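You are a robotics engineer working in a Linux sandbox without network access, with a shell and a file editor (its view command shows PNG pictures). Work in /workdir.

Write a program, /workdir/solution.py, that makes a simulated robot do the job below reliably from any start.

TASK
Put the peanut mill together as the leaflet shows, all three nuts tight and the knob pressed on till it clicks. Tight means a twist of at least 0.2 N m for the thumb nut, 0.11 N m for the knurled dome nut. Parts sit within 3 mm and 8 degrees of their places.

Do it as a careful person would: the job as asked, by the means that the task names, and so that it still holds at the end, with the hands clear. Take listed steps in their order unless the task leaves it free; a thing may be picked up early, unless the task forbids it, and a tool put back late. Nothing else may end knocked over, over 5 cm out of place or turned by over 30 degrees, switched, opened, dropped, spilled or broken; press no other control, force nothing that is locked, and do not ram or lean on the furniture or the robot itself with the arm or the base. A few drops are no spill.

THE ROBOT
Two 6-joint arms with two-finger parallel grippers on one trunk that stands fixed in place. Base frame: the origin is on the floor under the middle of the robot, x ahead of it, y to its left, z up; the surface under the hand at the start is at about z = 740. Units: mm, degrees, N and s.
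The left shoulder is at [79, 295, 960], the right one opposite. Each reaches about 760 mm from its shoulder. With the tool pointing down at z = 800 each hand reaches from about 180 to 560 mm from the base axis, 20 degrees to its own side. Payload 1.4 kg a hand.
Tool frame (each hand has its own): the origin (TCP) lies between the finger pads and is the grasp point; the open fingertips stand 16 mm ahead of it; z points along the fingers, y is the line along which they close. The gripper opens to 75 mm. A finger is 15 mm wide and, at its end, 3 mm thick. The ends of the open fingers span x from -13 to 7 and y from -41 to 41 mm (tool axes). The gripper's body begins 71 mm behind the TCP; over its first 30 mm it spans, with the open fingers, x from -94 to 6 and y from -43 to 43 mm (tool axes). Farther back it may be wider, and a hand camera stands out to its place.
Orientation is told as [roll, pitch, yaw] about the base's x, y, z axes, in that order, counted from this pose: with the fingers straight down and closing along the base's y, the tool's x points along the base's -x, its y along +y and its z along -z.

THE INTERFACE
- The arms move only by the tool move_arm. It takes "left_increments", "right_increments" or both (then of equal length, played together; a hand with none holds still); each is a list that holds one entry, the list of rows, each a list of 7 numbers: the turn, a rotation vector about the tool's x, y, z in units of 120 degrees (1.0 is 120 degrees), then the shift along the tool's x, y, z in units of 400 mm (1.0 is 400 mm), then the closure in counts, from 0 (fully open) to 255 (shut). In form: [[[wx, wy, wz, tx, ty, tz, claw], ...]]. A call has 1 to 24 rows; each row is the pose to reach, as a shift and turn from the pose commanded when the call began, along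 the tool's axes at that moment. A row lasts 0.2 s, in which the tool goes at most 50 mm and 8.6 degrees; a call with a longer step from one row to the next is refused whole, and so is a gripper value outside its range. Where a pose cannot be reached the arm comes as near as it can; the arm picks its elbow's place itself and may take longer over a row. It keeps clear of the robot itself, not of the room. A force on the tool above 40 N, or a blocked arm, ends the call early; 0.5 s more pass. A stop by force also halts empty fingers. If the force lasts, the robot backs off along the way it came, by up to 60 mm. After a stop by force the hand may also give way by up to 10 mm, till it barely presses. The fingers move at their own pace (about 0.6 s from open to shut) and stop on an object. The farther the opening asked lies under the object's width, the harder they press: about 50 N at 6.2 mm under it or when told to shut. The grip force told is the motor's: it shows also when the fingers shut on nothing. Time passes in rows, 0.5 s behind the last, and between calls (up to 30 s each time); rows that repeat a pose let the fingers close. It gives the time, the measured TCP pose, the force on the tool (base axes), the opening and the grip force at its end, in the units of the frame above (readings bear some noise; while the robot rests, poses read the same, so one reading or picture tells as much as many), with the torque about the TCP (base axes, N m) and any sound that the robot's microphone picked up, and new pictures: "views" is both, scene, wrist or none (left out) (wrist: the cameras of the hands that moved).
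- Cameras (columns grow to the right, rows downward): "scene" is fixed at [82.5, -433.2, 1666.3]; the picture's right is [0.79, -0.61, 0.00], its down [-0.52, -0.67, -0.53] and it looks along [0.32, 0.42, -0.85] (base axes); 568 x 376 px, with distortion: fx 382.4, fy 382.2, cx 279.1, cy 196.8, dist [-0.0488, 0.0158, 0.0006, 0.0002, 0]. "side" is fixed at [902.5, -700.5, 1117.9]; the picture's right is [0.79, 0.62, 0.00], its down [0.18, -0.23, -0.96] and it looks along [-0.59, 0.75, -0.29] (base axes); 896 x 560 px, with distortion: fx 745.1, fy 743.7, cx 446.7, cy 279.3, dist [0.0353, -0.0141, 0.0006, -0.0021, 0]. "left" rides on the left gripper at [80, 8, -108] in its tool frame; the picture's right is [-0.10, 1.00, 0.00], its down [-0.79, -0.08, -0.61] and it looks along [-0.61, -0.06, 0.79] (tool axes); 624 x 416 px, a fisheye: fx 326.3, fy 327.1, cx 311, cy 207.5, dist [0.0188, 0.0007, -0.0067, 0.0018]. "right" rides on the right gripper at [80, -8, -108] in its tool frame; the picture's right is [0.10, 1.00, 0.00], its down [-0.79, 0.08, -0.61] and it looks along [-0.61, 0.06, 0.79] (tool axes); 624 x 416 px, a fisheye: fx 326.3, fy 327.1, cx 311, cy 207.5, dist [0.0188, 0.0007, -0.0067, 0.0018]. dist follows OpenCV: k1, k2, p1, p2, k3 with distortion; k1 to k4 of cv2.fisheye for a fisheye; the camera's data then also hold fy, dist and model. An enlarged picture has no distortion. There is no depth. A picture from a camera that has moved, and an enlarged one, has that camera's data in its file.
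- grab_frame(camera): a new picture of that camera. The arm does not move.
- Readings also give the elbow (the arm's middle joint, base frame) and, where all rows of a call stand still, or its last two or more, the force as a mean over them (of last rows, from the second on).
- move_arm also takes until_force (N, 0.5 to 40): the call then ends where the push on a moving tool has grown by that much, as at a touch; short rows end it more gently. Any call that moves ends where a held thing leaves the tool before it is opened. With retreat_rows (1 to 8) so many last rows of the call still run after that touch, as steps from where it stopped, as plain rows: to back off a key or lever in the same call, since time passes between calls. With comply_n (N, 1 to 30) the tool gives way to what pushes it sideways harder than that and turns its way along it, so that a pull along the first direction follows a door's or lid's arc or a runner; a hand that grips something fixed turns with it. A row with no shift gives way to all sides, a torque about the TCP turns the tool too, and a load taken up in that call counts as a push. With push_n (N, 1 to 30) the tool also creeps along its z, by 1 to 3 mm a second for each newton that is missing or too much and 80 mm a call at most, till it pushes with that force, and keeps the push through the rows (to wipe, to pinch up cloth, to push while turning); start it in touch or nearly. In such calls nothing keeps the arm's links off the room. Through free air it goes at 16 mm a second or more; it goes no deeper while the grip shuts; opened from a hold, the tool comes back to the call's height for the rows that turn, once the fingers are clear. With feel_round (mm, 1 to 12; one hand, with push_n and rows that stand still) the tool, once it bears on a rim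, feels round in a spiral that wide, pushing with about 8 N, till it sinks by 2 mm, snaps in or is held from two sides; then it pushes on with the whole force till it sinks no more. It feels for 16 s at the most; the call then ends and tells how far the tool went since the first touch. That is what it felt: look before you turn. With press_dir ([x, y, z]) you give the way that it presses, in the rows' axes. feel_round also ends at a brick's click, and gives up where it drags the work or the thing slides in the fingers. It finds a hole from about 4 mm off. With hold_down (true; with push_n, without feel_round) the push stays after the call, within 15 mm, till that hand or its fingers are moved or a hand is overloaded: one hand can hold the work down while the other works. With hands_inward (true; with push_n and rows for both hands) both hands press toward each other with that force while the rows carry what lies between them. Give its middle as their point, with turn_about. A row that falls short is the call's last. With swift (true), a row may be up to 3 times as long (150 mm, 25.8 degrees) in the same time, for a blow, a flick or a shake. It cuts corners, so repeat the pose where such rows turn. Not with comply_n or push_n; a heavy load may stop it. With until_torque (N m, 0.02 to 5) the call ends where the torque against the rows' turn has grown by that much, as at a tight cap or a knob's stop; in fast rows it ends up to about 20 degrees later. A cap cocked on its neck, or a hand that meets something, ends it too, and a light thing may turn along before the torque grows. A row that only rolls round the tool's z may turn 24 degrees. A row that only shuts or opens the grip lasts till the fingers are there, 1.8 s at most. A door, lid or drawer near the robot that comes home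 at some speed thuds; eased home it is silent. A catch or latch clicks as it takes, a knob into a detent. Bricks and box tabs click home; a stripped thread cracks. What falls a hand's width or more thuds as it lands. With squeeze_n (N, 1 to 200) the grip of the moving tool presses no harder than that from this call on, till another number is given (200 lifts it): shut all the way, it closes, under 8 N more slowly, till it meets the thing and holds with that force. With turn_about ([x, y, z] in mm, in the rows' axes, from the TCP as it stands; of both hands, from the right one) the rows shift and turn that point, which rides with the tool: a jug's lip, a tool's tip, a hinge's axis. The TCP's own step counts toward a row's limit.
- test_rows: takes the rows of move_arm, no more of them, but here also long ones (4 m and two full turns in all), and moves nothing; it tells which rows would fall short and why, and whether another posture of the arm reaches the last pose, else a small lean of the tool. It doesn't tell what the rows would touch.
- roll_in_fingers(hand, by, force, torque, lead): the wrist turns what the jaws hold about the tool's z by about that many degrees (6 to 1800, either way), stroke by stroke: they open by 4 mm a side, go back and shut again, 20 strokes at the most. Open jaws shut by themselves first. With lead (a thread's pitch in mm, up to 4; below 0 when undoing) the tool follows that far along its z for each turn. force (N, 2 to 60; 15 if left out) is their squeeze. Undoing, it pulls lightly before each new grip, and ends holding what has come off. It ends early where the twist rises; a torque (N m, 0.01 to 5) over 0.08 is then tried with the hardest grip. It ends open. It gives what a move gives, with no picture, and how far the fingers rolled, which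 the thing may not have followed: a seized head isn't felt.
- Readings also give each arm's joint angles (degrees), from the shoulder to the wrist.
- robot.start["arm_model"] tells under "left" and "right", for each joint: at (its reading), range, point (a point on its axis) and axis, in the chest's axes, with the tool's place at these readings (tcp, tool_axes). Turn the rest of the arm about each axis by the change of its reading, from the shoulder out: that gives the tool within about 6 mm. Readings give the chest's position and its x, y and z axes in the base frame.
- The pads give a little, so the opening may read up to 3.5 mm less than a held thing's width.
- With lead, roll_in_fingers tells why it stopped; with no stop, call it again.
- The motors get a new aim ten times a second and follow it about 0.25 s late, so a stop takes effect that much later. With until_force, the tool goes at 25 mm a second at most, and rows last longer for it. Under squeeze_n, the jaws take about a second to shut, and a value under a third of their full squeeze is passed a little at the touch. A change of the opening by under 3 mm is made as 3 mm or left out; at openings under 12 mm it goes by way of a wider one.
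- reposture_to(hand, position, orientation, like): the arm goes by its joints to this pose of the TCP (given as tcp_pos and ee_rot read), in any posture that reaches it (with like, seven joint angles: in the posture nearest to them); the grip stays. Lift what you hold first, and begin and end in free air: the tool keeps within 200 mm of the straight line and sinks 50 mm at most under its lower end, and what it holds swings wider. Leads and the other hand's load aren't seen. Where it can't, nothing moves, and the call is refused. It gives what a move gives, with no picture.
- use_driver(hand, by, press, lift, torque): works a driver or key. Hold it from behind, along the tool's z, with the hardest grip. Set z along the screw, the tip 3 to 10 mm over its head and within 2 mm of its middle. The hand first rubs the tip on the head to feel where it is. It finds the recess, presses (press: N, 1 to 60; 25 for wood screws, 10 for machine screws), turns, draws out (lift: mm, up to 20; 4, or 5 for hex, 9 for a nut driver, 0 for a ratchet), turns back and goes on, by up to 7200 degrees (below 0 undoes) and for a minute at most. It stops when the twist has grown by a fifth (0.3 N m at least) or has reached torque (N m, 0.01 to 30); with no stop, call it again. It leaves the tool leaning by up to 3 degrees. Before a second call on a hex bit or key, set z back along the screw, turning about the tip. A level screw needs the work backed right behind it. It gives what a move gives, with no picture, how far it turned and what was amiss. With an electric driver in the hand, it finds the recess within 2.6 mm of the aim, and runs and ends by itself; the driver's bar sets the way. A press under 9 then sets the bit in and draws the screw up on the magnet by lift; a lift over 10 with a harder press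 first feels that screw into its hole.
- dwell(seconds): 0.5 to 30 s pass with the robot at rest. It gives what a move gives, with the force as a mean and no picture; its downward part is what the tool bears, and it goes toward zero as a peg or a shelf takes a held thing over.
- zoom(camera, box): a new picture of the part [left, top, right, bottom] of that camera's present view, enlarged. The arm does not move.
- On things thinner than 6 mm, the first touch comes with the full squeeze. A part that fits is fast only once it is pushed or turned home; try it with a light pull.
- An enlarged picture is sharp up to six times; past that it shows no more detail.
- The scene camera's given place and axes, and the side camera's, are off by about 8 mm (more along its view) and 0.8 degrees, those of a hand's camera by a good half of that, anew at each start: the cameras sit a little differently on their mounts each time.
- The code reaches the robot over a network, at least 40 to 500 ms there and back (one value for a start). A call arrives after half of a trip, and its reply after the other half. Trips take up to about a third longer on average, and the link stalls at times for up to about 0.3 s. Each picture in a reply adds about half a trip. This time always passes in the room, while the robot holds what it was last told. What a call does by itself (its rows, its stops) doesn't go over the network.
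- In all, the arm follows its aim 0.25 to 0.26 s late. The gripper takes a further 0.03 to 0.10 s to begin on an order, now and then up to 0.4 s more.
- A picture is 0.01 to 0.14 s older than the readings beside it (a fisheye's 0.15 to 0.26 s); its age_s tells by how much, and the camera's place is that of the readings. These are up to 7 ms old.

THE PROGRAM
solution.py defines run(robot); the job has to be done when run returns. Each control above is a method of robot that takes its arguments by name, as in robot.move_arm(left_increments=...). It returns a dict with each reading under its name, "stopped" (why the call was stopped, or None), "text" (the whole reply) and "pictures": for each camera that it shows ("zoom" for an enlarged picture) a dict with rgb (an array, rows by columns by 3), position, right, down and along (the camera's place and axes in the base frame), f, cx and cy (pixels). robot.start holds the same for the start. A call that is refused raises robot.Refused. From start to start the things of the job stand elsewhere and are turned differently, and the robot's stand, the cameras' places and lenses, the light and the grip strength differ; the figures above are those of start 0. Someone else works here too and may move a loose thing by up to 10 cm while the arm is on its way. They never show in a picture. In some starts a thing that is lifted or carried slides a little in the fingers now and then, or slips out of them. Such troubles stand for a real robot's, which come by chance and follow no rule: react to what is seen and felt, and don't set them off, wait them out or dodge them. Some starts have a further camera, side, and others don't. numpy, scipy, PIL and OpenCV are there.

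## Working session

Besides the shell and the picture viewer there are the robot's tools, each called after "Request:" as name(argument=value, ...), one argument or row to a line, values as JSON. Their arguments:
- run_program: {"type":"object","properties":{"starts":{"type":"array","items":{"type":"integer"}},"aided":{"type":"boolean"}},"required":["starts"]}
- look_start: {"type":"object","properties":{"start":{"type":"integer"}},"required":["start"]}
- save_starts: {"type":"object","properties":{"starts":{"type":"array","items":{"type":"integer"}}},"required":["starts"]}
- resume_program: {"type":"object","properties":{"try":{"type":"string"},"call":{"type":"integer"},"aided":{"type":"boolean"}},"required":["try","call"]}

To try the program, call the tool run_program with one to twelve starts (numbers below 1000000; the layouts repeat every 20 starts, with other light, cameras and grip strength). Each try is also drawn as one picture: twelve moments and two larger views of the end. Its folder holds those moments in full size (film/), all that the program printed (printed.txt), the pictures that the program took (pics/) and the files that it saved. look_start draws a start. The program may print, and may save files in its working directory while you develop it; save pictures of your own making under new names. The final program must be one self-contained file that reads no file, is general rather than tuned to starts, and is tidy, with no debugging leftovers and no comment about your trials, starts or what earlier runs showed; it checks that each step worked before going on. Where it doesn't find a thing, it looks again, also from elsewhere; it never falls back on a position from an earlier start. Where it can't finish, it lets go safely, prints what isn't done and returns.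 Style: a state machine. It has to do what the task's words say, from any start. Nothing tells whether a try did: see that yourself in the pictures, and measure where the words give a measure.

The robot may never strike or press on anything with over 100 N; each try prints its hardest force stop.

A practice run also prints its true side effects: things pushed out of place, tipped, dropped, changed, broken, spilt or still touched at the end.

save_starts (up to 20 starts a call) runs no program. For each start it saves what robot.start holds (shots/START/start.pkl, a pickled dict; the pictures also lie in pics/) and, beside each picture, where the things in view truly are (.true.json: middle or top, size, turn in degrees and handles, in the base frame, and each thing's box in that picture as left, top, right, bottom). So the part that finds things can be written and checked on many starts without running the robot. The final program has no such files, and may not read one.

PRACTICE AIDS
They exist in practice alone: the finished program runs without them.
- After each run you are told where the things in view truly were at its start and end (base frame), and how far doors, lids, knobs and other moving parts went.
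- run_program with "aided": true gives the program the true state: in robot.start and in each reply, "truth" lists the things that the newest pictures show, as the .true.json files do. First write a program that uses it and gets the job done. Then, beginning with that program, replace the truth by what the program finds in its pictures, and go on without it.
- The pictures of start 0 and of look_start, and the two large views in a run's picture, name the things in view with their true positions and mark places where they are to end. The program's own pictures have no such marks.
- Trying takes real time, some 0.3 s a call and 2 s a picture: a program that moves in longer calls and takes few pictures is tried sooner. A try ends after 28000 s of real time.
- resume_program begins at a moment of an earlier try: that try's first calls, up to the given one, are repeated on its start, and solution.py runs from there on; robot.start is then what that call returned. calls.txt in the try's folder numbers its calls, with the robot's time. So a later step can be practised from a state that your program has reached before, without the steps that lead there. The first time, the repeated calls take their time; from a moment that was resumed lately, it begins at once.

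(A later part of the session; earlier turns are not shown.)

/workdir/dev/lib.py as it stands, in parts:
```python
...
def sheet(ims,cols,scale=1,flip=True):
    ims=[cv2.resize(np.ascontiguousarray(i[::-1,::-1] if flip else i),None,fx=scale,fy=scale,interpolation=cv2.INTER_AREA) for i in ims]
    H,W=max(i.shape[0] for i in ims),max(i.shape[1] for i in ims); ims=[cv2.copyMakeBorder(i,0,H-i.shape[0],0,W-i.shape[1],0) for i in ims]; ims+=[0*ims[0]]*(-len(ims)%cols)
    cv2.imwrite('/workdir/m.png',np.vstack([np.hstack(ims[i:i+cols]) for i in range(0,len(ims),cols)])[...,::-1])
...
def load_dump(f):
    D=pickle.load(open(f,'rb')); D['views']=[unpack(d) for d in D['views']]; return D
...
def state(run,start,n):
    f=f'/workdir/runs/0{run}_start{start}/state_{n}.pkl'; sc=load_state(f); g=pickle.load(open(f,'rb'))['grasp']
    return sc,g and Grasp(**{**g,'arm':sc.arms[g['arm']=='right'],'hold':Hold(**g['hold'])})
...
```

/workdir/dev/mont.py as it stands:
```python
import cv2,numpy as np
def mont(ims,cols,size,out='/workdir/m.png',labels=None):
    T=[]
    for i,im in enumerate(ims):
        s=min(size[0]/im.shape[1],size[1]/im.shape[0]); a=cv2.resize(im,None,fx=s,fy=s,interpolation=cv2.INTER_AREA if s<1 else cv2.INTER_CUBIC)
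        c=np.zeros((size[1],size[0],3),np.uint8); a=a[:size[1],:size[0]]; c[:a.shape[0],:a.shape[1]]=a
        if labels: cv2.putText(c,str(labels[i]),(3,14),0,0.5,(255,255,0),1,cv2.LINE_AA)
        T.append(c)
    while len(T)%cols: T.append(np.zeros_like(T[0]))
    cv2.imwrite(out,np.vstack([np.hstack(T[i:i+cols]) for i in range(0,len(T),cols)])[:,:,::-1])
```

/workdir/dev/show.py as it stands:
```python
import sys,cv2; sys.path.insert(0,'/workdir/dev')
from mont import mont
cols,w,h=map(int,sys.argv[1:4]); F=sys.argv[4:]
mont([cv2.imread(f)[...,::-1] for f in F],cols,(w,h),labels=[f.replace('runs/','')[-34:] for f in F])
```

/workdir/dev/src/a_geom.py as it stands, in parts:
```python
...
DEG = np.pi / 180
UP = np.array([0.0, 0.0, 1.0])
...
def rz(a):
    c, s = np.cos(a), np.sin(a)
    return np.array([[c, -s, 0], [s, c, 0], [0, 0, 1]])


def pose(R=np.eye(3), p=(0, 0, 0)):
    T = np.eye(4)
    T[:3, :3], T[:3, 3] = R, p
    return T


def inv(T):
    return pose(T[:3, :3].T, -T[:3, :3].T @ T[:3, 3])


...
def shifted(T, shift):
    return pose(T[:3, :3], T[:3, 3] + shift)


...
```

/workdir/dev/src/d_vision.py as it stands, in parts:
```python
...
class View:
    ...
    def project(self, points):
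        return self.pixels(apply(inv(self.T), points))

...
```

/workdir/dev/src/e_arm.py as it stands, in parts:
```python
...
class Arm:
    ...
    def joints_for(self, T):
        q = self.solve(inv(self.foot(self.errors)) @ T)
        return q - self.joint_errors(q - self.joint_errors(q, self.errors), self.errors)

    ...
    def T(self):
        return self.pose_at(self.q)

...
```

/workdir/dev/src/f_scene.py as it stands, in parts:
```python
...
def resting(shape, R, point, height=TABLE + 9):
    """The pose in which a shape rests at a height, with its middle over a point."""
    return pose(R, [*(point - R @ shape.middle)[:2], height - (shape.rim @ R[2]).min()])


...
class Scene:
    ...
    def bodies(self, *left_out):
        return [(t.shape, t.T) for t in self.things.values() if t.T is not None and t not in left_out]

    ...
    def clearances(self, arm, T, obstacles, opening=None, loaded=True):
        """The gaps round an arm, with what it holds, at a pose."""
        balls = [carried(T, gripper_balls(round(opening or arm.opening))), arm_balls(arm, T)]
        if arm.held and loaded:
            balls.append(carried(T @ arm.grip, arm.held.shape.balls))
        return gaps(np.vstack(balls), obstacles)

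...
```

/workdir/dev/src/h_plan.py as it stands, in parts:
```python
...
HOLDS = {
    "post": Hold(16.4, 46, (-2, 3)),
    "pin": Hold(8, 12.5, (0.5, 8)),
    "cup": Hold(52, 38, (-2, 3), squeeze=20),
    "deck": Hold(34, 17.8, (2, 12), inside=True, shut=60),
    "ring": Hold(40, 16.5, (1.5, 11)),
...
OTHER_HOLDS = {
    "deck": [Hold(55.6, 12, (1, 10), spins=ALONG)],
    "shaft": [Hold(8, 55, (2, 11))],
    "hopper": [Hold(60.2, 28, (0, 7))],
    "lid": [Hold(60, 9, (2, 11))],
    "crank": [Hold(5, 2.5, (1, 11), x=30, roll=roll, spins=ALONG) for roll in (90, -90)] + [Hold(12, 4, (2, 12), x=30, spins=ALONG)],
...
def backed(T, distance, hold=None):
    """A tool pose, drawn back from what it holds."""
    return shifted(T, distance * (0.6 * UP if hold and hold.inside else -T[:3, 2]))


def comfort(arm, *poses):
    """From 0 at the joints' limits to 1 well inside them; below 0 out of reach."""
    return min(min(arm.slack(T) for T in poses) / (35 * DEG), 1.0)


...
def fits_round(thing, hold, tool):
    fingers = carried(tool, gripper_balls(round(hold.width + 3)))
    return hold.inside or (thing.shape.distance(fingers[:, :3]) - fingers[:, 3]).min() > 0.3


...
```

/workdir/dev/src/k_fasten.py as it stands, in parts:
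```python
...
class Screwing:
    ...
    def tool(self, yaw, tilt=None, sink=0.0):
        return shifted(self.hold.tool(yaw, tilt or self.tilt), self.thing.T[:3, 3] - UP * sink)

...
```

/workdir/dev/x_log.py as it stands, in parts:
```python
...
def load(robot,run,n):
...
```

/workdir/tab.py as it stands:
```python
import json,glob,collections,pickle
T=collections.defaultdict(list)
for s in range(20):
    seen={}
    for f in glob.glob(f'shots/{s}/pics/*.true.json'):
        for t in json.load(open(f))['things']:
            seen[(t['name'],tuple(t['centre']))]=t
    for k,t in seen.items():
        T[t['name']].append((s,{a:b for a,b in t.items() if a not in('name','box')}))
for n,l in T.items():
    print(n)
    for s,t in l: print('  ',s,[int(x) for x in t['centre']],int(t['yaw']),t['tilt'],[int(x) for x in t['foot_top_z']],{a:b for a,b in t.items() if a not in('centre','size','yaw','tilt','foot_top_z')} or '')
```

```bash
cd /workdir/dev; cat > t31.py <<'E'
from lib import *
sc,g=state(30,136,541)
h=sc.things['hopper']; print(h.T, sc.between_boards)
S=pickle.load(open('/workdir/runs/030_start136/state_541.pkl','rb')); print(S['things']['hopper'])
for t in sc.truth:
    print(t['name'],t['centre'],t.get('size'),t.get('yaw'))
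h.T=pose(rz(84*DEG),[776,-321,740]); 
h.T=resting(h.shape,rz(84*DEG),np.array([776,-321,740.]),740)
a=sc.arms[1]
for hold in (HOLDS['hopper'],*OTHER_HOLDS['hopper']):
  for tilt in [*range(20,51,5),*range(60,101,10)]:
    for spin in hold.spins:
        goal=h.T@hold.tool(spin*DEG,tilt*DEG)
        e=comfort(a,goal)
        if e>0:
            e2=comfort(a,backed(goal,45,hold),shifted(goal,30*UP))
            obs=sc.bodies(h)+sc.furniture
            print(hold.height,tilt,spin,round(goal[2,2],2),round(e,2),round(e2,2),fits_round(h,hold,inv(h.T)@goal),np.round(a.joints_for(goal)/DEG),sc.clearances(a,goal,obs,75).round(0))
E
python3 t31.py; cat src/e_arm.py
```

```text
None [554.02 -33.5  740.  ]
{'name': 'hopper', 'kind': 'hopper', 'T': None, 'lift': 0.0, 'brought': False, 'fitted': False, 'done': False}
# ----------------------------------------------------------------------------
# The arms: kinematics, the errors of their readings, and plain motions.
# ----------------------------------------------------------------------------

DOWN = np.diag([-1.0, 1.0, -1.0])
UPPER, FORE, FORE_BEND, WRIST = 264.0, np.hypot(245, 60), np.arctan2(60, 245), 74.0
HAND = np.array([44.0, 0.0, 166.3])
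JOINTS_LOW = np.array([-100, -45, 24, -84, -82, -114]) * DEG
JOINTS_HIGH = np.array([100, 110, 160, 84, 82, 114]) * DEG
# What is known beforehand of an arm's errors: lean (2) and shift (3) of its foot, joint offsets (6), sag (3).
ERROR_MEAN = np.r_[np.array([0.2, -0.7]) * DEG, 0, 0, 1, np.array([0, 0.4, 0, 0, 0, 0, 0.3, 0.3, 0.8]) * DEG]
ERROR_SIGMA = np.r_[np.array([0.15, 0.25]) * DEG, 12, 4, 5, np.array([0.7, 0.6, 0.7, 3, 3, 3, 0.3, 0.5, 0.5]) * DEG]
STIFFNESS = np.array([80.0, 80, 80, 12, 12, 12])  # of the joints, N m per radian
GIVE = 98.0  # how far an aim may lie beyond the tool
FULL_OPENING = 75.0


class Trouble(Exception):
    """Something did not go as planned."""


def tool_axes(yaw, tilt):
    """The tool, leaning forward by `tilt` about the line along which the fingers close."""
    return rz(yaw) @ ry(-tilt) @ DOWN


def camera_pose(picture):
    R = Rotation.from_matrix(np.array([picture["right"], picture["down"], picture["along"]]).T)
    return pose(R.as_matrix(), picture["position"])


def eased(count):
    """Fractions of a way that start and end gently, at most 1 / count apart."""
    steps = np.r_[0.3, 0.7, np.ones(max(int(np.ceil(count - 1.8)), 0)), 0.6, 0.2] if count > 1 else np.ones(1)
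    return np.cumsum(steps) / steps.sum()


class Arm:
    """One arm. `read` and `command` are poses as the motors count them; all others are true poses."""

    def __init__(self, robot, name):
        self.robot, self.name, self.side = robot, name, 1 if name == "left" else -1
        self.shoulder = np.array([60.0, 300.0 * self.side, 960.0])
        self.prior = ERROR_MEAN * np.r_[self.side, np.ones(len(ERROR_MEAN) - 1)]
        self.errors, self.bias = self.prior.copy(), np.eye(4)
        self.clicked = self.swaying = False
        self.note(robot.start)
        self.command, self.claw, self.trim = self.read.copy(), 0.0, np.zeros(6)
        self.lens = robot.start["pictures"][name]
        self.told_mount = inv(self.read) @ camera_pose(self.lens)
        self.mount = self.told_mount.copy()
        self.hold = self.held = self.grip = None

    def note(self, reply):
        turn = Rotation.from_euler("xyz", reply[self.name + "_ee_rot"], degrees=True)
        self.read = pose(turn.as_matrix() @ DOWN, reply[self.name + "_tcp_pos"])
        self.opening, self.squeeze = reply[self.name + "_opening"], reply[self.name + "_grasp_force"]
        self.clicked |= "snap" in reply["text"] or "click" in reply["text"]
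        self.reply = reply

    def links(self, q):
        """The elbow's place, and the poses of the wrist and the tool."""
        A = rz(q[0])
        elbow = self.shoulder + 20 * A[:, 0] + A @ ry(q[1])[:, 2] * UPPER
        wrist = pose(A @ ry(q[1] + q[2] + q[3]), elbow + A @ ry(q[1] + q[2] - FORE_BEND)[:, 2] * FORE)
        R = wrist[:3, :3] @ rx(q[4]) @ rz(q[5])
        return elbow, wrist, pose(R, apply(wrist, WRIST * UP) + R @ HAND)

    def solve(self, T):
        """Joint angles for a pose; beyond reach, the elbow comes out straight."""
        w = T[:3, 3] - T[:3, :3] @ HAND - self.shoulder
        M = rz(-heading(w)) @ T[:3, :3]
        pitch = np.arctan2(M[0, 2], M[2, 2]) % (2 * np.pi)
        r, z = norm(w[:2]) - 20 - WRIST * np.sin(pitch), w[2] - WRIST * np.cos(pitch)
        bend = np.arccos(np.clip((r * r + z * z - UPPER ** 2 - FORE ** 2) / (2 * UPPER * FORE), -1, 1))
        lean = np.arctan2(r, z) - np.arctan2(FORE * np.sin(bend), UPPER + FORE * np.cos(bend))
        return np.array([heading(w), lean, bend + FORE_BEND, pitch - lean - bend - FORE_BEND,
                         -np.arcsin(np.clip(M[1, 2], -1, 1)), np.arctan2(M[1, 0], M[1, 1])])

    def foot(self, errors):
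        return self.bias @ shifted(about(self.shoulder, rx(errors[0]) @ ry(errors[1])), errors[2:5])

    def joint_errors(self, q, errors):
        upper, fore, hand = np.sin([q[1], q[1] + q[2] - FORE_BEND, q[1] + q[2] + q[3]])
        return errors[5:11] + np.r_[0, errors[11:] * [upper + 0.6 * fore, fore, hand], 0, 0]

    def pose_at(self, q, errors=None):
        errors = self.errors if errors is None else errors
        return self.foot(errors) @ self.links(q + self.joint_errors(q, errors))[2]

    def joints_for(self, T):
        q = self.solve(inv(self.foot(self.errors)) @ T)
        return q - self.joint_errors(q - self.joint_errors(q, self.errors), self.errors)

    def slack(self, T):
        """How far the joints stay from their limits at a pose; below zero it is out of reach."""
        q = self.joints_for(T)
        return min((q - JOINTS_LOW).min(), (JOINTS_HIGH - q).min())

    @property
    def q(self):
        return self.solve(self.read)

    @property
    def T(self):
        return self.pose_at(self.q)

    @property
    def gripping(self):
        """Whether the shut fingers bear on something that is as wide as it should be."""
        return self.hold.narrowest - 5 < self.opening < self.hold.width + 3 and (self.hold.inside or self.squeeze > 0.5)

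    def seen_at(self, T):
        """Takes note of where a picture shows the tool to be."""
        self.bias = rigid(T @ inv(self.T) @ self.bias)

    def aim(self, q, force=0.0):
        """The command with which the soft joints bear the load, and exert a force, while they stand at q."""
        if (force := force + UP * (WEIGHTS.get(self.held.kind, 0.0) if self.held else 0.0)).any():
            levers = np.array([self.links(q + nudge)[2][:3, 3] for nudge in 1e-3 * np.eye(6)]) - self.links(q)[2][:3, 3]
            q = q + levers @ force / STIFFNESS
        T, (turn, shift) = self.links(q)[2], self.trim.reshape(2, 3) @ rz(q[0]).T
        return pose(rot(turn) @ T[:3, :3], T[:3, 3] + shift)

    def bearing(self, goal, force=0.0):
        return self.aim(self.joints_for(goal), force)

    def strength(self, goal):
        """The hardest downward force before the arm counts as blocked."""
        return 20 * GIVE / gap(self.bearing(goal, -20 * UP), self.links(self.joints_for(goal))[2])[0]

    def rows(self, aims):
        steps = [inv(self.command) @ T for T in aims]
        rows = [np.r_[rotvec(D[:3, :3]) / (120 * DEG), D[:3, 3] / 400, self.claw].tolist() for D in steps]
        return {self.name + "_increments": [rows]}

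    def reaches(self, aims):
        return "fall short" not in self.robot.test_rows(**self.rows(aims[::len(aims) // 24 + 1]))["text"]

    def play(self, aims, **options):
        """Sends a row for each aim. Returns whether a torque that was asked for ended it."""
        for batch in (aims[first:first + 24] for first in range(0, len(aims), 24)):
            self.note(self.robot.move_arm(**self.rows(batch), **options))
            self.command, self.swaying = batch[-1], False
            if stop := self.reply["stopped"] or ("out of reach" if "out of reach" in self.reply["text"] else None):
                self.reset(told="is now the measured" in stop)
                if "until_torque" in options and "torque" in stop:
                    return True
                raise Trouble(f"the {self.name} arm stopped: {stop}")
        return False

    def reset(self, told=False):
        """Makes the measured pose the commanded one, unless the robot has told that it did so itself."""
        if not told:
            position, orientation, joints = (self.reply[f"{self.name}_{key}"] for key in ("tcp_pos", "ee_rot", "joint angles"))
            self.robot.reposture_to(hand=self.name, position=position, orientation=orientation, like=joints)
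        self.command, self.trim = self.read.copy(), np.zeros(6)

    def follow(self, poses, **options):
        return self.play([self.bearing(T) for T in poses], **options)

    def glide(self, end, step):
        distance, angle = gap(self.command, end)
        self.play([blend(self.command, end, t) for t in eased(max(distance / step, angle / (6 * DEG)))] + [end])

    def line(self, goal, step=20.0):
        """Goes straight to a pose, by at most `step` mm a row."""
        self.glide(self.bearing(goal), step)

    def relax(self):
        """Stops pushing and pulling."""
        self.trim = np.zeros(6)
        self.glide(self.read, 8.0)

    def aims_along(self, route):
        """The aims that lead by the joints through the postures of a route, more slowly with a load."""
        aims, here, step = [], self.solve(self.command), 28 if self.held else 42
        for there in (self.solve(self.aim(q)) for q in route):
            probes = [self.links(q)[2] for q in np.linspace(here, there, 13)]
            distance, angle = np.max([gap(A, B) for A, B in zip(probes, probes[1:])], axis=0)
            count = max(12 * distance / step, 12 * angle / (8 * DEG), np.abs(there - here).max() / (8 * DEG))
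            aims += [self.links(here + (there - here) * t)[2] for t in eased(count)]
            here = there
        return aims

    def sweep(self, route):
        self.play(self.aims_along(route))
        self.swaying = True

    def miss(self, goal):
        """The turn and shift that are still missing to a pose."""
        T = self.T
        return np.r_[rotvec(goal[:3, :3] @ T[:3, :3].T), goal[:3, 3] - T[:3, 3]]

    def make_up(self, miss, height=True):
        """Aims beyond the goal by what friction and weight hold the tool back. Tiny misses are mere chance."""
        limit = np.r_[[4 * DEG] * 3, 10, 8, 14] if self.held else np.r_[[1.5 * DEG] * 3, 6, 6, 8]
        local = (miss.reshape(2, 3) @ rz(self.q[0])).ravel()
        local[np.abs(local) < [0.25 * DEG, 0.25 * DEG, 0.15 * DEG, 0.25, 0.25, 0.25]] = 0
        self.trim = np.clip(self.trim + local * [0.7, 0.7, 0.7, 0.75, 0.75, 0.75 * height], -limit, limit)

    def settle(self, goal, across=0.6, height=1.3, angle=0.7 * DEG, step=20.0, tries=6):
        """Goes straight to a pose and corrects till the readings show the tool there."""
        for _ in range(tries):
            self.line(goal, step)
            miss = self.miss(goal)
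            if norm(miss[3:5]) < across and abs(miss[5]) < height and norm(miss[:3]) < angle:
                return
            self.make_up(miss, abs(miss[5]) > 0.6 * height)

    def jaws(self, opening, squeeze=200):
        self.claw = 255 * (1 - min(opening, FULL_OPENING) / FULL_OPENING)
        self.play([self.command] * 2, squeeze_n=squeeze)Traceback (most recent call last):
  File "/workdir/dev/t31.py", line 6, in <module>
    print(t['name'],t['centre'],t.get('size'),t.get('yaw'))
          ~^^^^^^^^
TypeError: string indices must be integers, not 'str'
```

```bash
cd /workdir/dev; sed -i 's/^for t in sc.truth:/for t in sc.truth.values():/; s/    print(t\[.name.\],t\[.centre.\].*/    print(str(t)[:200])/' t31.py; python3 t31.py | cut -c1-220; python3 show.py 1 1400 1000 ../runs/030_start136/film.png
```

```text
None [554.02 -33.5  740.  ]
{'name': 'hopper', 'kind': 'hopper', 'T': None, 'lift': 0.0, 'brought': False, 'fitted': False, 'done': False}
{'name': 'mill stand', 'centre': [445.0, -30.0, 798.0], 'size': [200.0, 110.0, 116.0], 'yaw': -86.0, 'tilt': 0, 'foot_top_z': [740.0, 856.0]}
{'name': 'catch cup', 'centre': [444.0, -31.0, 778.0], 'size': [52.0, 52.0, 54.0], 'yaw': -153.0, 'tilt': 0, 'foot_top_z': [751.0, 805.0]}
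{'name': 'mill deck', 'centre': [444.0, -30.0, 822.0], 'size': [180.0, 56.0, 24.0], 'yaw': 94.0, 'tilt': 0, 'foot_top_z': [810.0, 834.0]}
{'name': 'burr ring', 'centre': [444.0, -31.0, 830.0], 'size': [40.0, 40.0, 20.0], 'yaw': 97.0, 'tilt': 0, 'foot_top_z': [820.0, 840.0]}
{'name': 'burr shaft', 'centre': [444.0, -31.0, 870.0], 'size': [25.0, 25.0, 121.0], 'yaw': -125.0, 'tilt': 0, 'foot_top_z': [810.0, 931.0]}
{'name': 'feed auger', 'centre': [444.0, -31.0, 853.0], 'size': [21.0, 20.0, 30.0], 'yaw': -149.0, 'tilt': 0, 'foot_top_z': [838.0, 868.0]}
{'name': 'seal ring', 'centre': [445.0, -31.0, 832.0], 'size': [54.0, 54.0, 4.0], 'yaw': -121.0, 'tilt': 0, 'foot_top_z': [830.0, 834.0]}
{'name': 'mill hopper', 'centre': [780.0, -320.0, 765.0], 'size': [178.0, 61.0, 51.0], 'yaw': -96.0, 'tilt': 0, 'foot_top_z': [740.0, 791.0]}
{'name': 'hopper lid', 'centre': [521.0, -297.0, 761.0], 'size': [60.0, 60.0, 24.0], 'yaw': -92.0, 'tilt': 0, 'foot_top_z': [749.0, 773.0]}
{'name': 'crank spacer', 'centre': [450.0, -320.0, 760.0], 'size': [20.0, 20.0, 5.0], 'yaw': -90.0, 'tilt': 0, 'foot_top_z': [758.0, 763.0]}
{'name': 'mill crank', 'centre': [456.0, -436.0, 760.0], 'size': [88.0, 23.0, 23.0], 'yaw': 135.0, 'tilt': 0, 'foot_top_z': [749.0, 772.0]}
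{'name': 'thumb nut', 'centre': [479.0, 232.0, 756.0], 'size': [27.0, 27.0, 15.0], 'yaw': 145.0, 'tilt': 0, 'foot_top_z': [749.0, 764.0]}
{'name': 'thumb nut', 'centre': [447.0, -242.0, 756.0], 'size': [27.0, 27.0, 15.0], 'yaw': 137.0, 'tilt': 0, 'foot_top_z': [749.0, 764.0]}
{'name': 'knurled dome nut', 'centre': [589.0, -383.0, 758.0], 'size': [24.0, 24.0, 18.0], 'yaw': 43.0, 'tilt': 0, 'foot_top_z': [749.0, 767.0]}
{'name': 'crank knob', 'centre': [533.0, -512.0, 759.0], 'size': [27.0, 27.0, 37.0], 'yaw': 66.0, 'tilt': 0, 'foot_top_z': [740.0, 777.0]}
{'name': 'crank board', 'centre': [555.0, -340.0, 749.0], 'size': [220.0, 280.0, 18.0], 'yaw': -90.0, 'tilt': 0, 'foot_top_z': [740.0, 758.0]}
{'name': 'burr board', 'centre': [560.0, 275.0, 749.0], 'size': [220.0, 280.0, 19.0], 'yaw': -90.0, 'tilt': 0, 'foot_top_z': [740.0, 759.0]}
40 60 270 -0.5 0.32 0.34 True [-1. 82. 35.  1.  4.  1.] [ 2. 40. 40. -7. 40. 40. 40. 40. 40. 40. 40. 40. 40. 40. 40. 40. 40. 40. 40. -3.]
40 60 285 -0.5 0.22 0.24 True [ -4.  83.  32.   4. -12.  -8.] [ 2. 40. 40. -7. 40. 40. 40. 40. 40. 40. 40. 40. 40. 40. 40. 22. 40. 40. 40. -5.]
40 70 255 -0.34 0.63 0.69 True [  3.  81.  46. -16.  22.   7.] [-24.  40.  40. -18.  40.  40.  40.  40.  40.  40.  40.  40.  40.  40.  40.  40.  40.  40.  40. -13.]
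40 70 270 -0.34 0.84 0.89 True [ -1.  77.  53. -22.   5.   0.] [-24.  40.  40. -18.  40.  40.  40.  40.  40.  40.  40.  40.  40.  40.  40.  40.  40.  40.  40.  -4.]
40 70 285 -0.34 0.78 0.83 True [ -4.  78.  51. -21. -13.  -6.] [-24.  40.  40. -18.  40.  40.  40.  40.  40.  40.  40.  40.  40.  40.  40.  29.  40.  40.  40.  -6.]
40 70 300 -0.34 0.42 0.49 True [ -8.  84.  39. -11. -30. -14.] [-24.  40.  40. -18.  40.  40.  40.  40.  40.  40.  40.  40.  40.  40.  40.  26.  40.  40.  40. -15.]
40 80 240 -0.17 0.3 0.45 True [  7.  90.  35. -23.  42.   8.] [-48.  40.  40. -13.  40.  40.  40.  40.  40.  40.  40.  40.  40.  40.  40.  40.  40.  40.  40. -21.]
40 80 255 -0.17 0.81 0.94 True [  4.  82.  54. -36.  24.   3.] [-48.  40.  40. -13.  40.  40.  40.  40.  40.  40.  40.  40.  40.  40.  40.  40.  40.  40.  40. -14.]
40 80 270 -0.17 0.88 0.92 True [ -0.  79.  60. -41.   5.  -1.] [-48.  40.  40. -13.  40.  40.  40.  40.  40.  40.  40.  40.  40.  40.  40.  40.  40.  40.  40.  -4.]
40 80 285 -0.17 0.86 0.96 True [ -5.  80.  58. -40. -14.  -4.] [-48.  40.  40. -13.  40.  40.  40.  40.  40.  40.  40.  40.  40.  40.  40.  40.  40.  40.  40.  -6.]
40 80 300 -0.17 0.68 0.78 True [ -9.  84.  48. -32. -32.  -8.] [-48.  40.  40. -13.  40.  40.  40.  40.  40.  40.  40.  40.  40.  40.  40.  40.  40.  40.  40. -15.]
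40 90 240 -0.0 0.24 0.48 True [  8.  96.  33. -40.  43.  -1.] [-70.  40.  40. -14.  40.  40.  40.  40.  40.  40.  40.  40.  39.  40.  40.  40.  40.  40.  40. -21.]
40 90 255 -0.0 0.66 0.57 True [  4.  87.  54. -52.  25.  -1.] [-70.  40.  40. -14.  40.  40.  40.  40.  40.  40.  40.  40.  20.  40.  40.  40.  40.  40.  40. -14.]
40 90 270 -0.0 0.74 0.46 True [ -0.  84.  60. -56.   5.  -2.] [-70.  40.  40. -14.  40.  40.  40.  40.  40.  40.  40.  40.   8.  40.  40.  40.  40.  40.  40.  -4.]
40 90 285 -0.0 0.71 0.49 True [ -5.  85.  58. -55. -14.  -2.] [-70.  40.  40. -14.  40.  40.  40.  40.  40.  40.  40.  40.  22.  40.  40.  23.  40.  40.  40.  -6.]
40 90 300 -0.0 0.57 0.66 True [ -9.  90.  47. -49. -33.  -2.] [-70.  40.  40. -14.  40.  40.  40.  40.  40.  40.  40.  40.  40.  40.  40.  20.  40.  40.  40. -15.]
40 100 255 0.17 0.39 0.19 True [  4.  96.  45. -64.  25.  -6.] [-89.  40.  40. -15.  40.  40.  40.  40.  40.  40.  40.  23. -20.  35.  40.  40.  40.  40.  40. -15.]
40 100 270 0.17 0.47 0.09 True [ -0.  92.  54. -68.   5.  -3.] [-89.  40.  40. -15.  40.  40.  40.  40.  40.  40.  40.  39. -37.  23.  40.  35.  40.  40.  40.  -5.]
40 100 285 0.17 0.47 0.12 True [ -5.  93.  51. -67. -14.   1.] [-89.  40.  40. -15.  40.  40.  40.  40.  40.  40.  40.  40. -12.  22.  40.  -4.  40.  40.  40.  -7.]
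40 100 300 0.17 0.27 0.27 True [ -9. 101.  35. -60. -33.   5.] [-89.  40.  40. -16.  40.  40.  40.  40.  40.  40.  40.  40.  27.  32.  39.  -9.  40.  40.  40. -16.]
28 60 270 -0.5 0.38 0.41 True [-1. 82. 37. -1.  4.  1.] [ -6.  40.  40. -15.  40.  40.  40.  40.  40.  40.  40.  40.  40.  40.  40.  40.  40.  40.  40.  -1.]
28 60 285 -0.5 0.3 0.33 True [ -4.  83.  34.   2. -12.  -8.] [ -6.  40.  40. -15.  40.  40.  40.  40.  40.  40.  40.  40.  40.  40.  40.  19.  40.  40.  40.  -3.]
28 70 255 -0.34 0.67 0.73 True [  3.  81.  47. -18.  22.   7.] [-32.  40.  40. -17.  40.  40.  40.  40.  40.  40.  40.  40.  40.  40.  40.  40.  40.  40.  40. -10.]
28 70 270 -0.34 0.87 0.93 True [ -1.  78.  54. -24.   5.   0.] [-32.  40.  40. -17.  40.  40.  40.  40.  40.  40.  40.  40.  40.  40.  40.  40.  40.  40.  40.  -1.]
28 70 285 -0.34 0.82 0.88 True [ -4.  79.  53. -22. -13.  -6.] [-32.  40.  40. -17.  40.  40.  40.  40.  40.  40.  40.  40.  40.  40.  40.  28.  40.  40.  40.  -3.]
28 70 300 -0.34 0.47 0.54 True [ -8.  84.  40. -13. -30. -14.] [-32.  40.  40. -17.  40.  40.  40.  40.  40.  40.  40.  40.  40.  40.  40.  26.  40.  40.  40. -12.]
28 80 240 -0.17 0.33 0.48 True [  7.  91.  35. -24.  42.   8.] [-57.  40.  40. -14.  40.  40.  40.  40.  40.  40.  40.  40.  40.  40.  40.  40.  40.  40.  40. -18.]
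28 80 255 -0.17 0.79 0.93 True [  4.  82.  55. -38.  24.   3.] [-57.  40.  40. -14.  40.  40.  40.  40.  40.  40.  40.  40.  40.  40.  40.  40.  40.  40.  40. -10.]
28 80 270 -0.17 0.86 0.88 True [ -0.  80.  61. -42.   5.  -1.] [-57.  40.  40. -14.  40.  40.  40.  40.  40.  40.  40.  40.  40.  40.  40.  40.  40.  40.  40.  -1.]
28 80 285 -0.17 0.84 0.91 True [ -5.  81.  59. -41. -14.  -4.] [-57.  40.  40. -14.  40.  40.  40.  40.  40.  40.  40.  40.  40.  40.  40.  40.  40.  40.  40.  -3.]
28 80 300 -0.17 0.7 0.81 True [ -9.  85.  49. -33. -33.  -8.] [-57.  40.  40. -14.  40.  40.  40.  40.  40.  40.  40.  40.  40.  40.  40.  40.  40.  40.  40. -12.]
28 90 240 -0.0 0.24 0.49 True [  8.  98.  32. -41.  44.  -1.] [-80.  40.  40. -14.  40.  40.  40.  40.  40.  40.  40.  40.  33.  40.  40.  40.  40.  40.  40. -18.]
28 90 255 -0.0 0.62 0.53 True [  4.  88.  54. -53.  25.  -1.] [-80.  40.  40. -14.  40.  40.  40.  40.  40.  40.  40.  40.  10.  40.  40.  40.  40.  40.  40. -10.]
28 90 270 -0.0 0.7 0.41 True [ -0.  85.  61. -58.   5.  -2.] [-80.  40.  40. -14.  40.  40.  40.  40.  40.  40.  40.  40.  -4.  40.  40.  40.  40.  40.  40.  -0.]
28 90 285 -0.0 0.68 0.44 True [ -5.  86.  59. -56. -14.  -2.] [-80.  40.  40. -14.  40.  40.  40.  40.  40.  40.  40.  40.  12.  40.  40.  13.  40.  40.  40.  -2.]
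28 90 300 -0.0 0.54 0.63 True [ -9.  91.  47. -50. -34.  -2.] [-80.  40.  40. -14.  40.  40.  40.  40.  40.  40.  40.  40.  38.  40.  40.   9.  40.  40.  40. -12.]
28 100 255 0.17 0.35 0.16 True [  5.  98.  44. -65.  25.  -6.] [-100.   40.   40.  -26.   40.   40.   40.   40.   40.   40.   40.   14.  -31.   28.   40.   40.   40.   40.   40.  -11.]
28 100 270 0.17 0.43 0.06 True [ -0.  94.  53. -69.   5.  -3.] [-100.   40.   40.  -25.   40.   40.   40.   40.   40.   40.   40.   31.  -45.   13.   40.   32.   40.   40.   40.   -1.]
28 100 285 0.17 0.43 0.08 True [ -5.  95.  51. -68. -14.   1.] [-100.   40.   40.  -25.   40.   40.   40.   40.   40.   40.   40.   40.  -22.   12.   40.  -11.   40.   40.   40.   -3.]
28 100 300 0.17 0.22 0.24 True [-10. 102.  35. -60. -33.   5.] [-100.   40.   40.  -27.   40.   40.   40.   40.   40.   40.   40.   40.   18.   25.   31.  -19.   40.   40.   40.  -13.]
```

View /workdir/m.png

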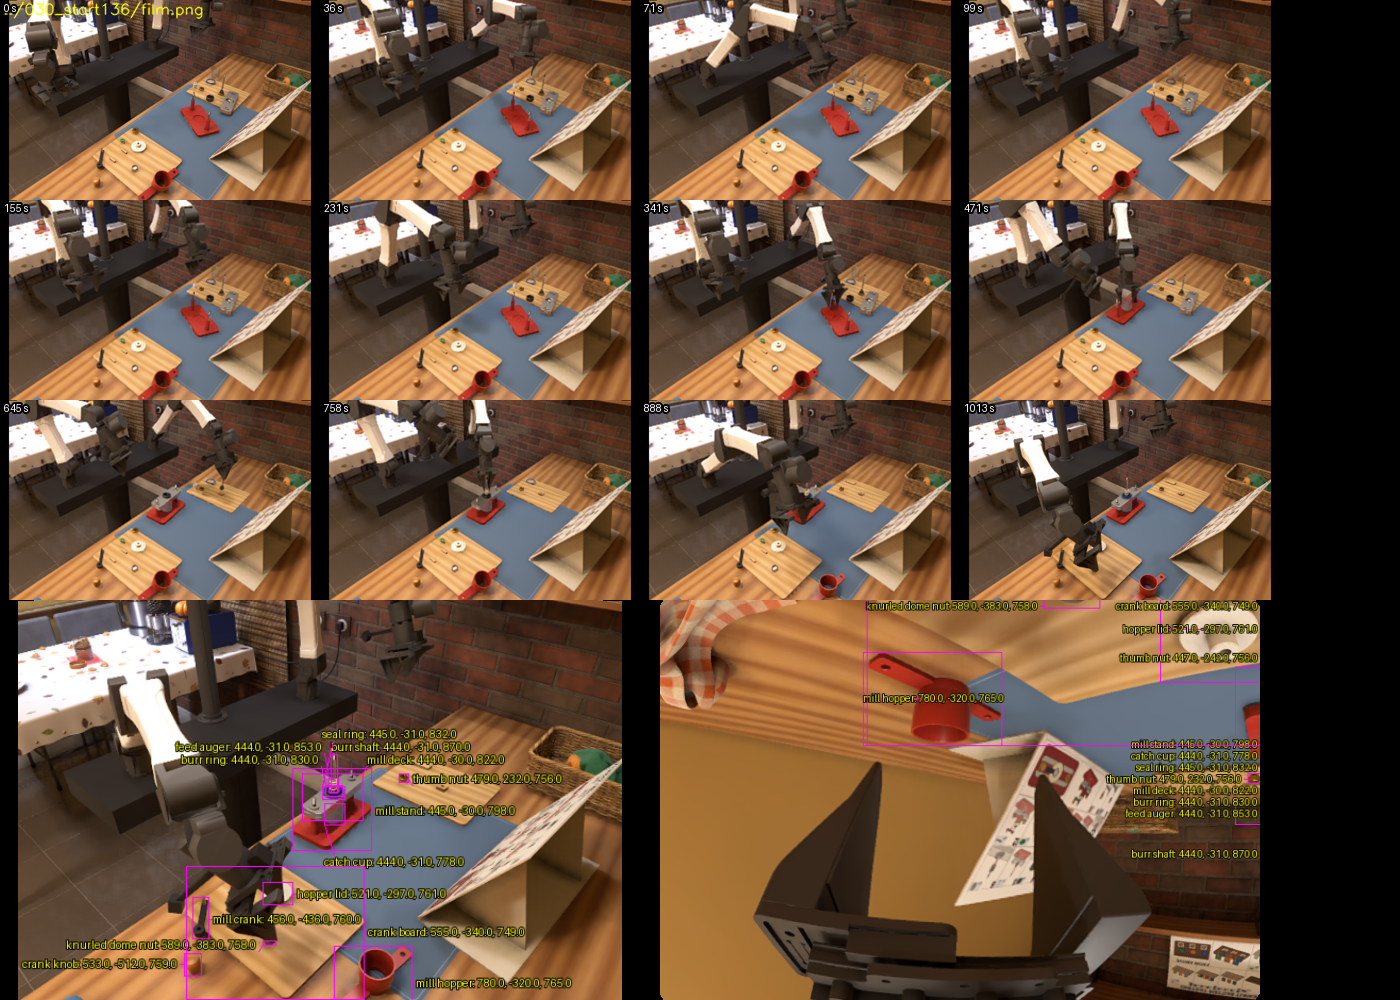

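```bash
cd /workdir/dev; grep -H "is not where it was" ../runs/02[3-9]*/notes.log ../runs/030*/notes.log | cut -c1-150; python3 - <<'E'
import json,glob
seen={}
for n in range(20):
    T={}
    for f in glob.glob(f'/workdir/shots/{n}/pics/*.true.json'):
        d=json.load(open(f)); d=d if isinstance(d,list) else d.get('things',d)
        for t in d: T[t['name']]=t
    b=[t for k,t in T.items() if 'board' in k and ('burr' in k or 'crank' in k)]
    key=[k for k in b[0] if k in('centre','middle')][0]
    bx=sum(t[key][0] for t in b)/len(b); by=sum(t[key][1] for t in b)/len(b)
    print(n,round(bx),round(by),[(k,[round(t[key][0]-bx),round(t[key][1]-by)],t.get('size'),t.get('yaw',t.get('turn'))) for k,t in T.items() if key in t and t[key][0]-bx>130 and abs(t[key][1]-by)<800 and t[key][0]-bx<600])
E
grep -h "measure auger\|TROUBLE" ../runs/030_start123/notes.log | cut -c1-160; grep -h "measure crank\|TROUBLE" ../runs/030_start127/notes.log | cut -c1-160;  grep -h "TROUBLE" ../runs/030_start138/notes.log ../runs/030_start122/notes.log| cut -c1-200
```

```text
../runs/023_start60/notes.log:# 261 TROUBLE the cup is not where it was
../runs/023_start65/notes.log:# 338 TROUBLE the ring is not where it was
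../runs/023_start66/notes.log:# 341 TROUBLE the ring is not where it was
../runs/024_start82/notes.log:# 1477 TROUBLE the dome is not where it was
../runs/024_start82/notes.log:# 1514 TROUBLE the dome is not where it was
../runs/024_start84/notes.log:# 407 TROUBLE the auger is not where it was
../runs/027_start102/notes.log:# 936 TROUBLE the lid is not where it was
../runs/027_start108/notes.log:# 1353 TROUBLE the knob is not where it was
../runs/030_start124/notes.log:# 325 TROUBLE the ring is not where it was
../runs/030_start125/notes.log:# 886 TROUBLE the lid is not where it was
../runs/030_start127/notes.log:# 913 TROUBLE the lid is not where it was
../runs/030_start135/notes.log:# 1274 TROUBLE the knob is not where it was
../runs/030_start136/notes.log:# 509 TROUBLE the hopper is not where it was
0 460 325 []
1 510 375 []
2 610 -325 [('mill hopper', [139, -63], [178.0, 61.0, 51.0], -55.0)]
3 460 175 []
4 510 175 []
5 560 -325 []
6 510 -325 []
7 460 -375 [('mill deck', [142, 659], [180.0, 56.0, 24.0], 161.0), ('feed auger', [159, 575], [21.0, 20.0, 30.0], 92.0)]
8 510 175 []
9 560 -325 []
10 551 -338 []
11 560 275 []
12 536 -325 [('mill deck', [169, 625], [180.0, 56.0, 24.0], 73.0), ('mill hopper', [145, -35], [178.0, 61.0, 51.0], -151.0)]
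13 460 -275 []
14 460 -425 []
15 560 325 []
16 555 -340 [('mill hopper', [149, -31], [178.0, 61.0, 51.0], -95.0)]
17 560 275 [('mill hopper', [134, -636], [178.0, 61.0, 51.0], -123.0)]
18 546 -334 [('mill hopper', [136, -35], [178.0, 61.0, 51.0], -129.0)]
19 505 274 [('mill hopper', [151, -632], [178.0, 61.0, 51.0], -111.0)]
# 120 measure auger [0.37 0.15] [664.  71. 772.] lean 32 yaw -49 | [289, 257, 750] yaw 94 tilt 90 z [737, 763]
# 126 measure auger [0.51 0.19] [650. -12. 775.] lean 30 yaw 70 | [289, 257, 750] yaw 94 tilt 90 z [737, 763]
# 132 measure auger [0.56 0.23] [660. -15. 760.] lean 23 yaw 47 | [289, 257, 750] yaw 94 tilt 90 z [737, 763]
# 138 measure auger [0.33 0.13] [600. 171. 764.] lean 35 yaw 6 | [289, 257, 750] yaw 94 tilt 90 z [737, 763]
# 144 measure auger [0.74 0.42] [580. 114. 752.] lean 0 yaw -81 | [289, 257, 750] yaw 94 tilt 90 z [737, 763]
# 215 TROUBLE not found: auger
# 247 measure auger [0.57 0.18] [678.  23. 751.] lean 15 yaw 92 | [289, 257, 750] yaw 94 tilt 90 z [737, 763]
# 253 measure auger [0.45 0.13] [688. -32. 764.] lean 50 yaw -99 | [289, 257, 750] yaw 94 tilt 90 z [737, 763]
# 259 measure auger [0.61 0.27] [664.  14. 755.] lean 41 yaw -35 | [289, 257, 750] yaw 94 tilt 90 z [737, 763]
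# 265 measure auger [0.5  0.14] [670.  28. 762.] lean 87 yaw -110 | [289, 257, 750] yaw 94 tilt 90 z [737, 763]
# 271 measure auger [0.43 0.17] [666.  72. 773.] lean 87 yaw -114 | [289, 257, 750] yaw 94 tilt 90 z [737, 763]
# 271 TROUBLE not found: auger
# 303 measure auger [0.52 0.23] [655.  28. 764.] lean 32 yaw -18 | [289, 257, 750] yaw 94 tilt 90 z [737, 763]
# 309 measure auger [0.61 0.12] [671. -15. 764.] lean 16 yaw 180 | [289, 257, 750] yaw 94 tilt 90 z [737, 763]
# 315 measure auger [0.59 0.29] [586. 104. 752.] lean 23 yaw -27 | [289, 257, 750] yaw 94 tilt 90 z [737, 763]
# 321 measure auger [0.9  0.41] [285. 263. 750.] lean 90 yaw 96 | [289, 257, 750] yaw 94 tilt 90 z [737, 763]
# 327 measure auger [0.51 0.21] [ 698. -243.  764.] lean 102 yaw 127 | [289, 257, 750] yaw 94 tilt 90 z [737, 763]
# 355 measure auger [0.55 0.11] [ 700. -260.  750.] lean 80 yaw -69 | [289, 257, 750] yaw 94 tilt 90 z [737, 763]
# 361 measure auger [0.51 0.12] [676.  27. 751.] lean 17 yaw 2 | [289, 257, 750] yaw 94 tilt 90 z [737, 763]
# 367 measure auger [0.65 0.18] [677. -17. 749.] lean 21 yaw 178 | [289, 257, 750] yaw 94 tilt 90 z [737, 763]
# 373 measure auger [0.63 0.25] [679. -18. 750.] lean 31 yaw 7 | [289, 257, 750] yaw 94 tilt 90 z [737, 763]
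# 379 measure auger [0.67 0.23] [ 654. -322.  772.] lean 2 yaw -13 | [289, 257, 750] yaw 94 tilt 90 z [737, 763]
# 379 TROUBLE not found: auger
# 411 measure auger [0.57 0.27] [662.  12. 755.] lean 39 yaw -35 | [289, 257, 750] yaw 94 tilt 90 z [737, 763]
# 418 measure auger [0.95 0.54] [284. 262. 753.] lean 90 yaw 103 | [289, 257, 750] yaw 94 tilt 90 z [737, 763]
# 187 measure crank [0.71 0.41] [ 415. -416.  763.] lean 34 yaw -90 | [400, -421, 769] yaw -90 tilt 0 z [758, 781]
# 193 measure crank [0.49 0.38] [ 284. -545.  761.] lean 83 yaw 91 | [400, -421, 769] yaw -90 tilt 0 z [758, 781]
# 205 TROUBLE not found: crank
# 237 measure crank [0.91 0.68] [ 416. -416.  768.] lean 1 yaw -90 | [400, -421, 769] yaw -90 tilt 0 z [758, 781]
# 913 TROUBLE the lid is not where it was
# 15 TROUBLE what looked like the stand is not it
# 1340 TROUBLE the left arm stopped: stopped in row 8 (left hand): the arm was blocked; the commanded pose is now the measured one
# 1343 TROUBLE the left arm stopped: out of reach
```

```bash
cd /workdir/dev; ls ../runs/030_start123/*survey*; cat > t31.py <<'E'
from lib import *
F=sorted(glob.glob('/workdir/runs/030_start123/*survey_left.pkl'))
ims=[]
for f in F[:2]:
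    D=load_dump(f); print({k:(v if k not in('views','truth') else len(v)) for k,v in D.items()} if len(str({k:v for k,v in D.items() if k not in ('views','truth')}))<900 else list(D))
    for v in D['views']:
        im=v.rgb.copy(); u=v.project(np.array([[285.,262,750]]))[0]; cv2.circle(im,(int(u[0]),int(u[1])),22,(0,255,0),2); ims.append(im)
    ims.append(ims[-1]*0)
sheet(ims,4,0.6)
E
python3 t31.py; python3 tab.py 2>/dev/null | grep -i auger | head -30 | cut -c1-200
```

```text
../runs/030_start123/0078_survey_left.pkl
../runs/030_start123/0166_survey_right.pkl
../runs/030_start123/0241_survey_left.pkl
../runs/030_start123/0297_survey_left.pkl
../runs/030_start123/0349_survey_right.pkl
../runs/030_start123/0405_survey_left.pkl
{'views': 7, 'truth': 17, 'things': {'stand': array([[   0.08,   -1.  ,    0.  ,  430.99],
       [   1.  ,    0.08,    0.  , -143.58],
       [   0.  ,    0.  ,    1.  ,  740.  ],
       [   0.  ,    0.  ,    0.  ,    1.  ]]), 'left board': array([[  0.01,   1.  ,  -0.  , 462.93],
       [ -1.  ,   0.01,  -0.  , 182.65],
       [ -0.  ,   0.  ,   1.  , 740.  ],
       [  0.  ,   0.  ,   0.  ,   1.  ]]), 'right board': None, 'cup': None, 'deck': None, 'ring': None, 'shaft': None, 'auger': None, 'seal': None, 'hopper': None, 'left nut': None, 'right nut': None, 'lid': None, 'spacer': None, 'crank': None, 'dome': None, 'knob': None}}
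['views', 'truth', 'things']
```

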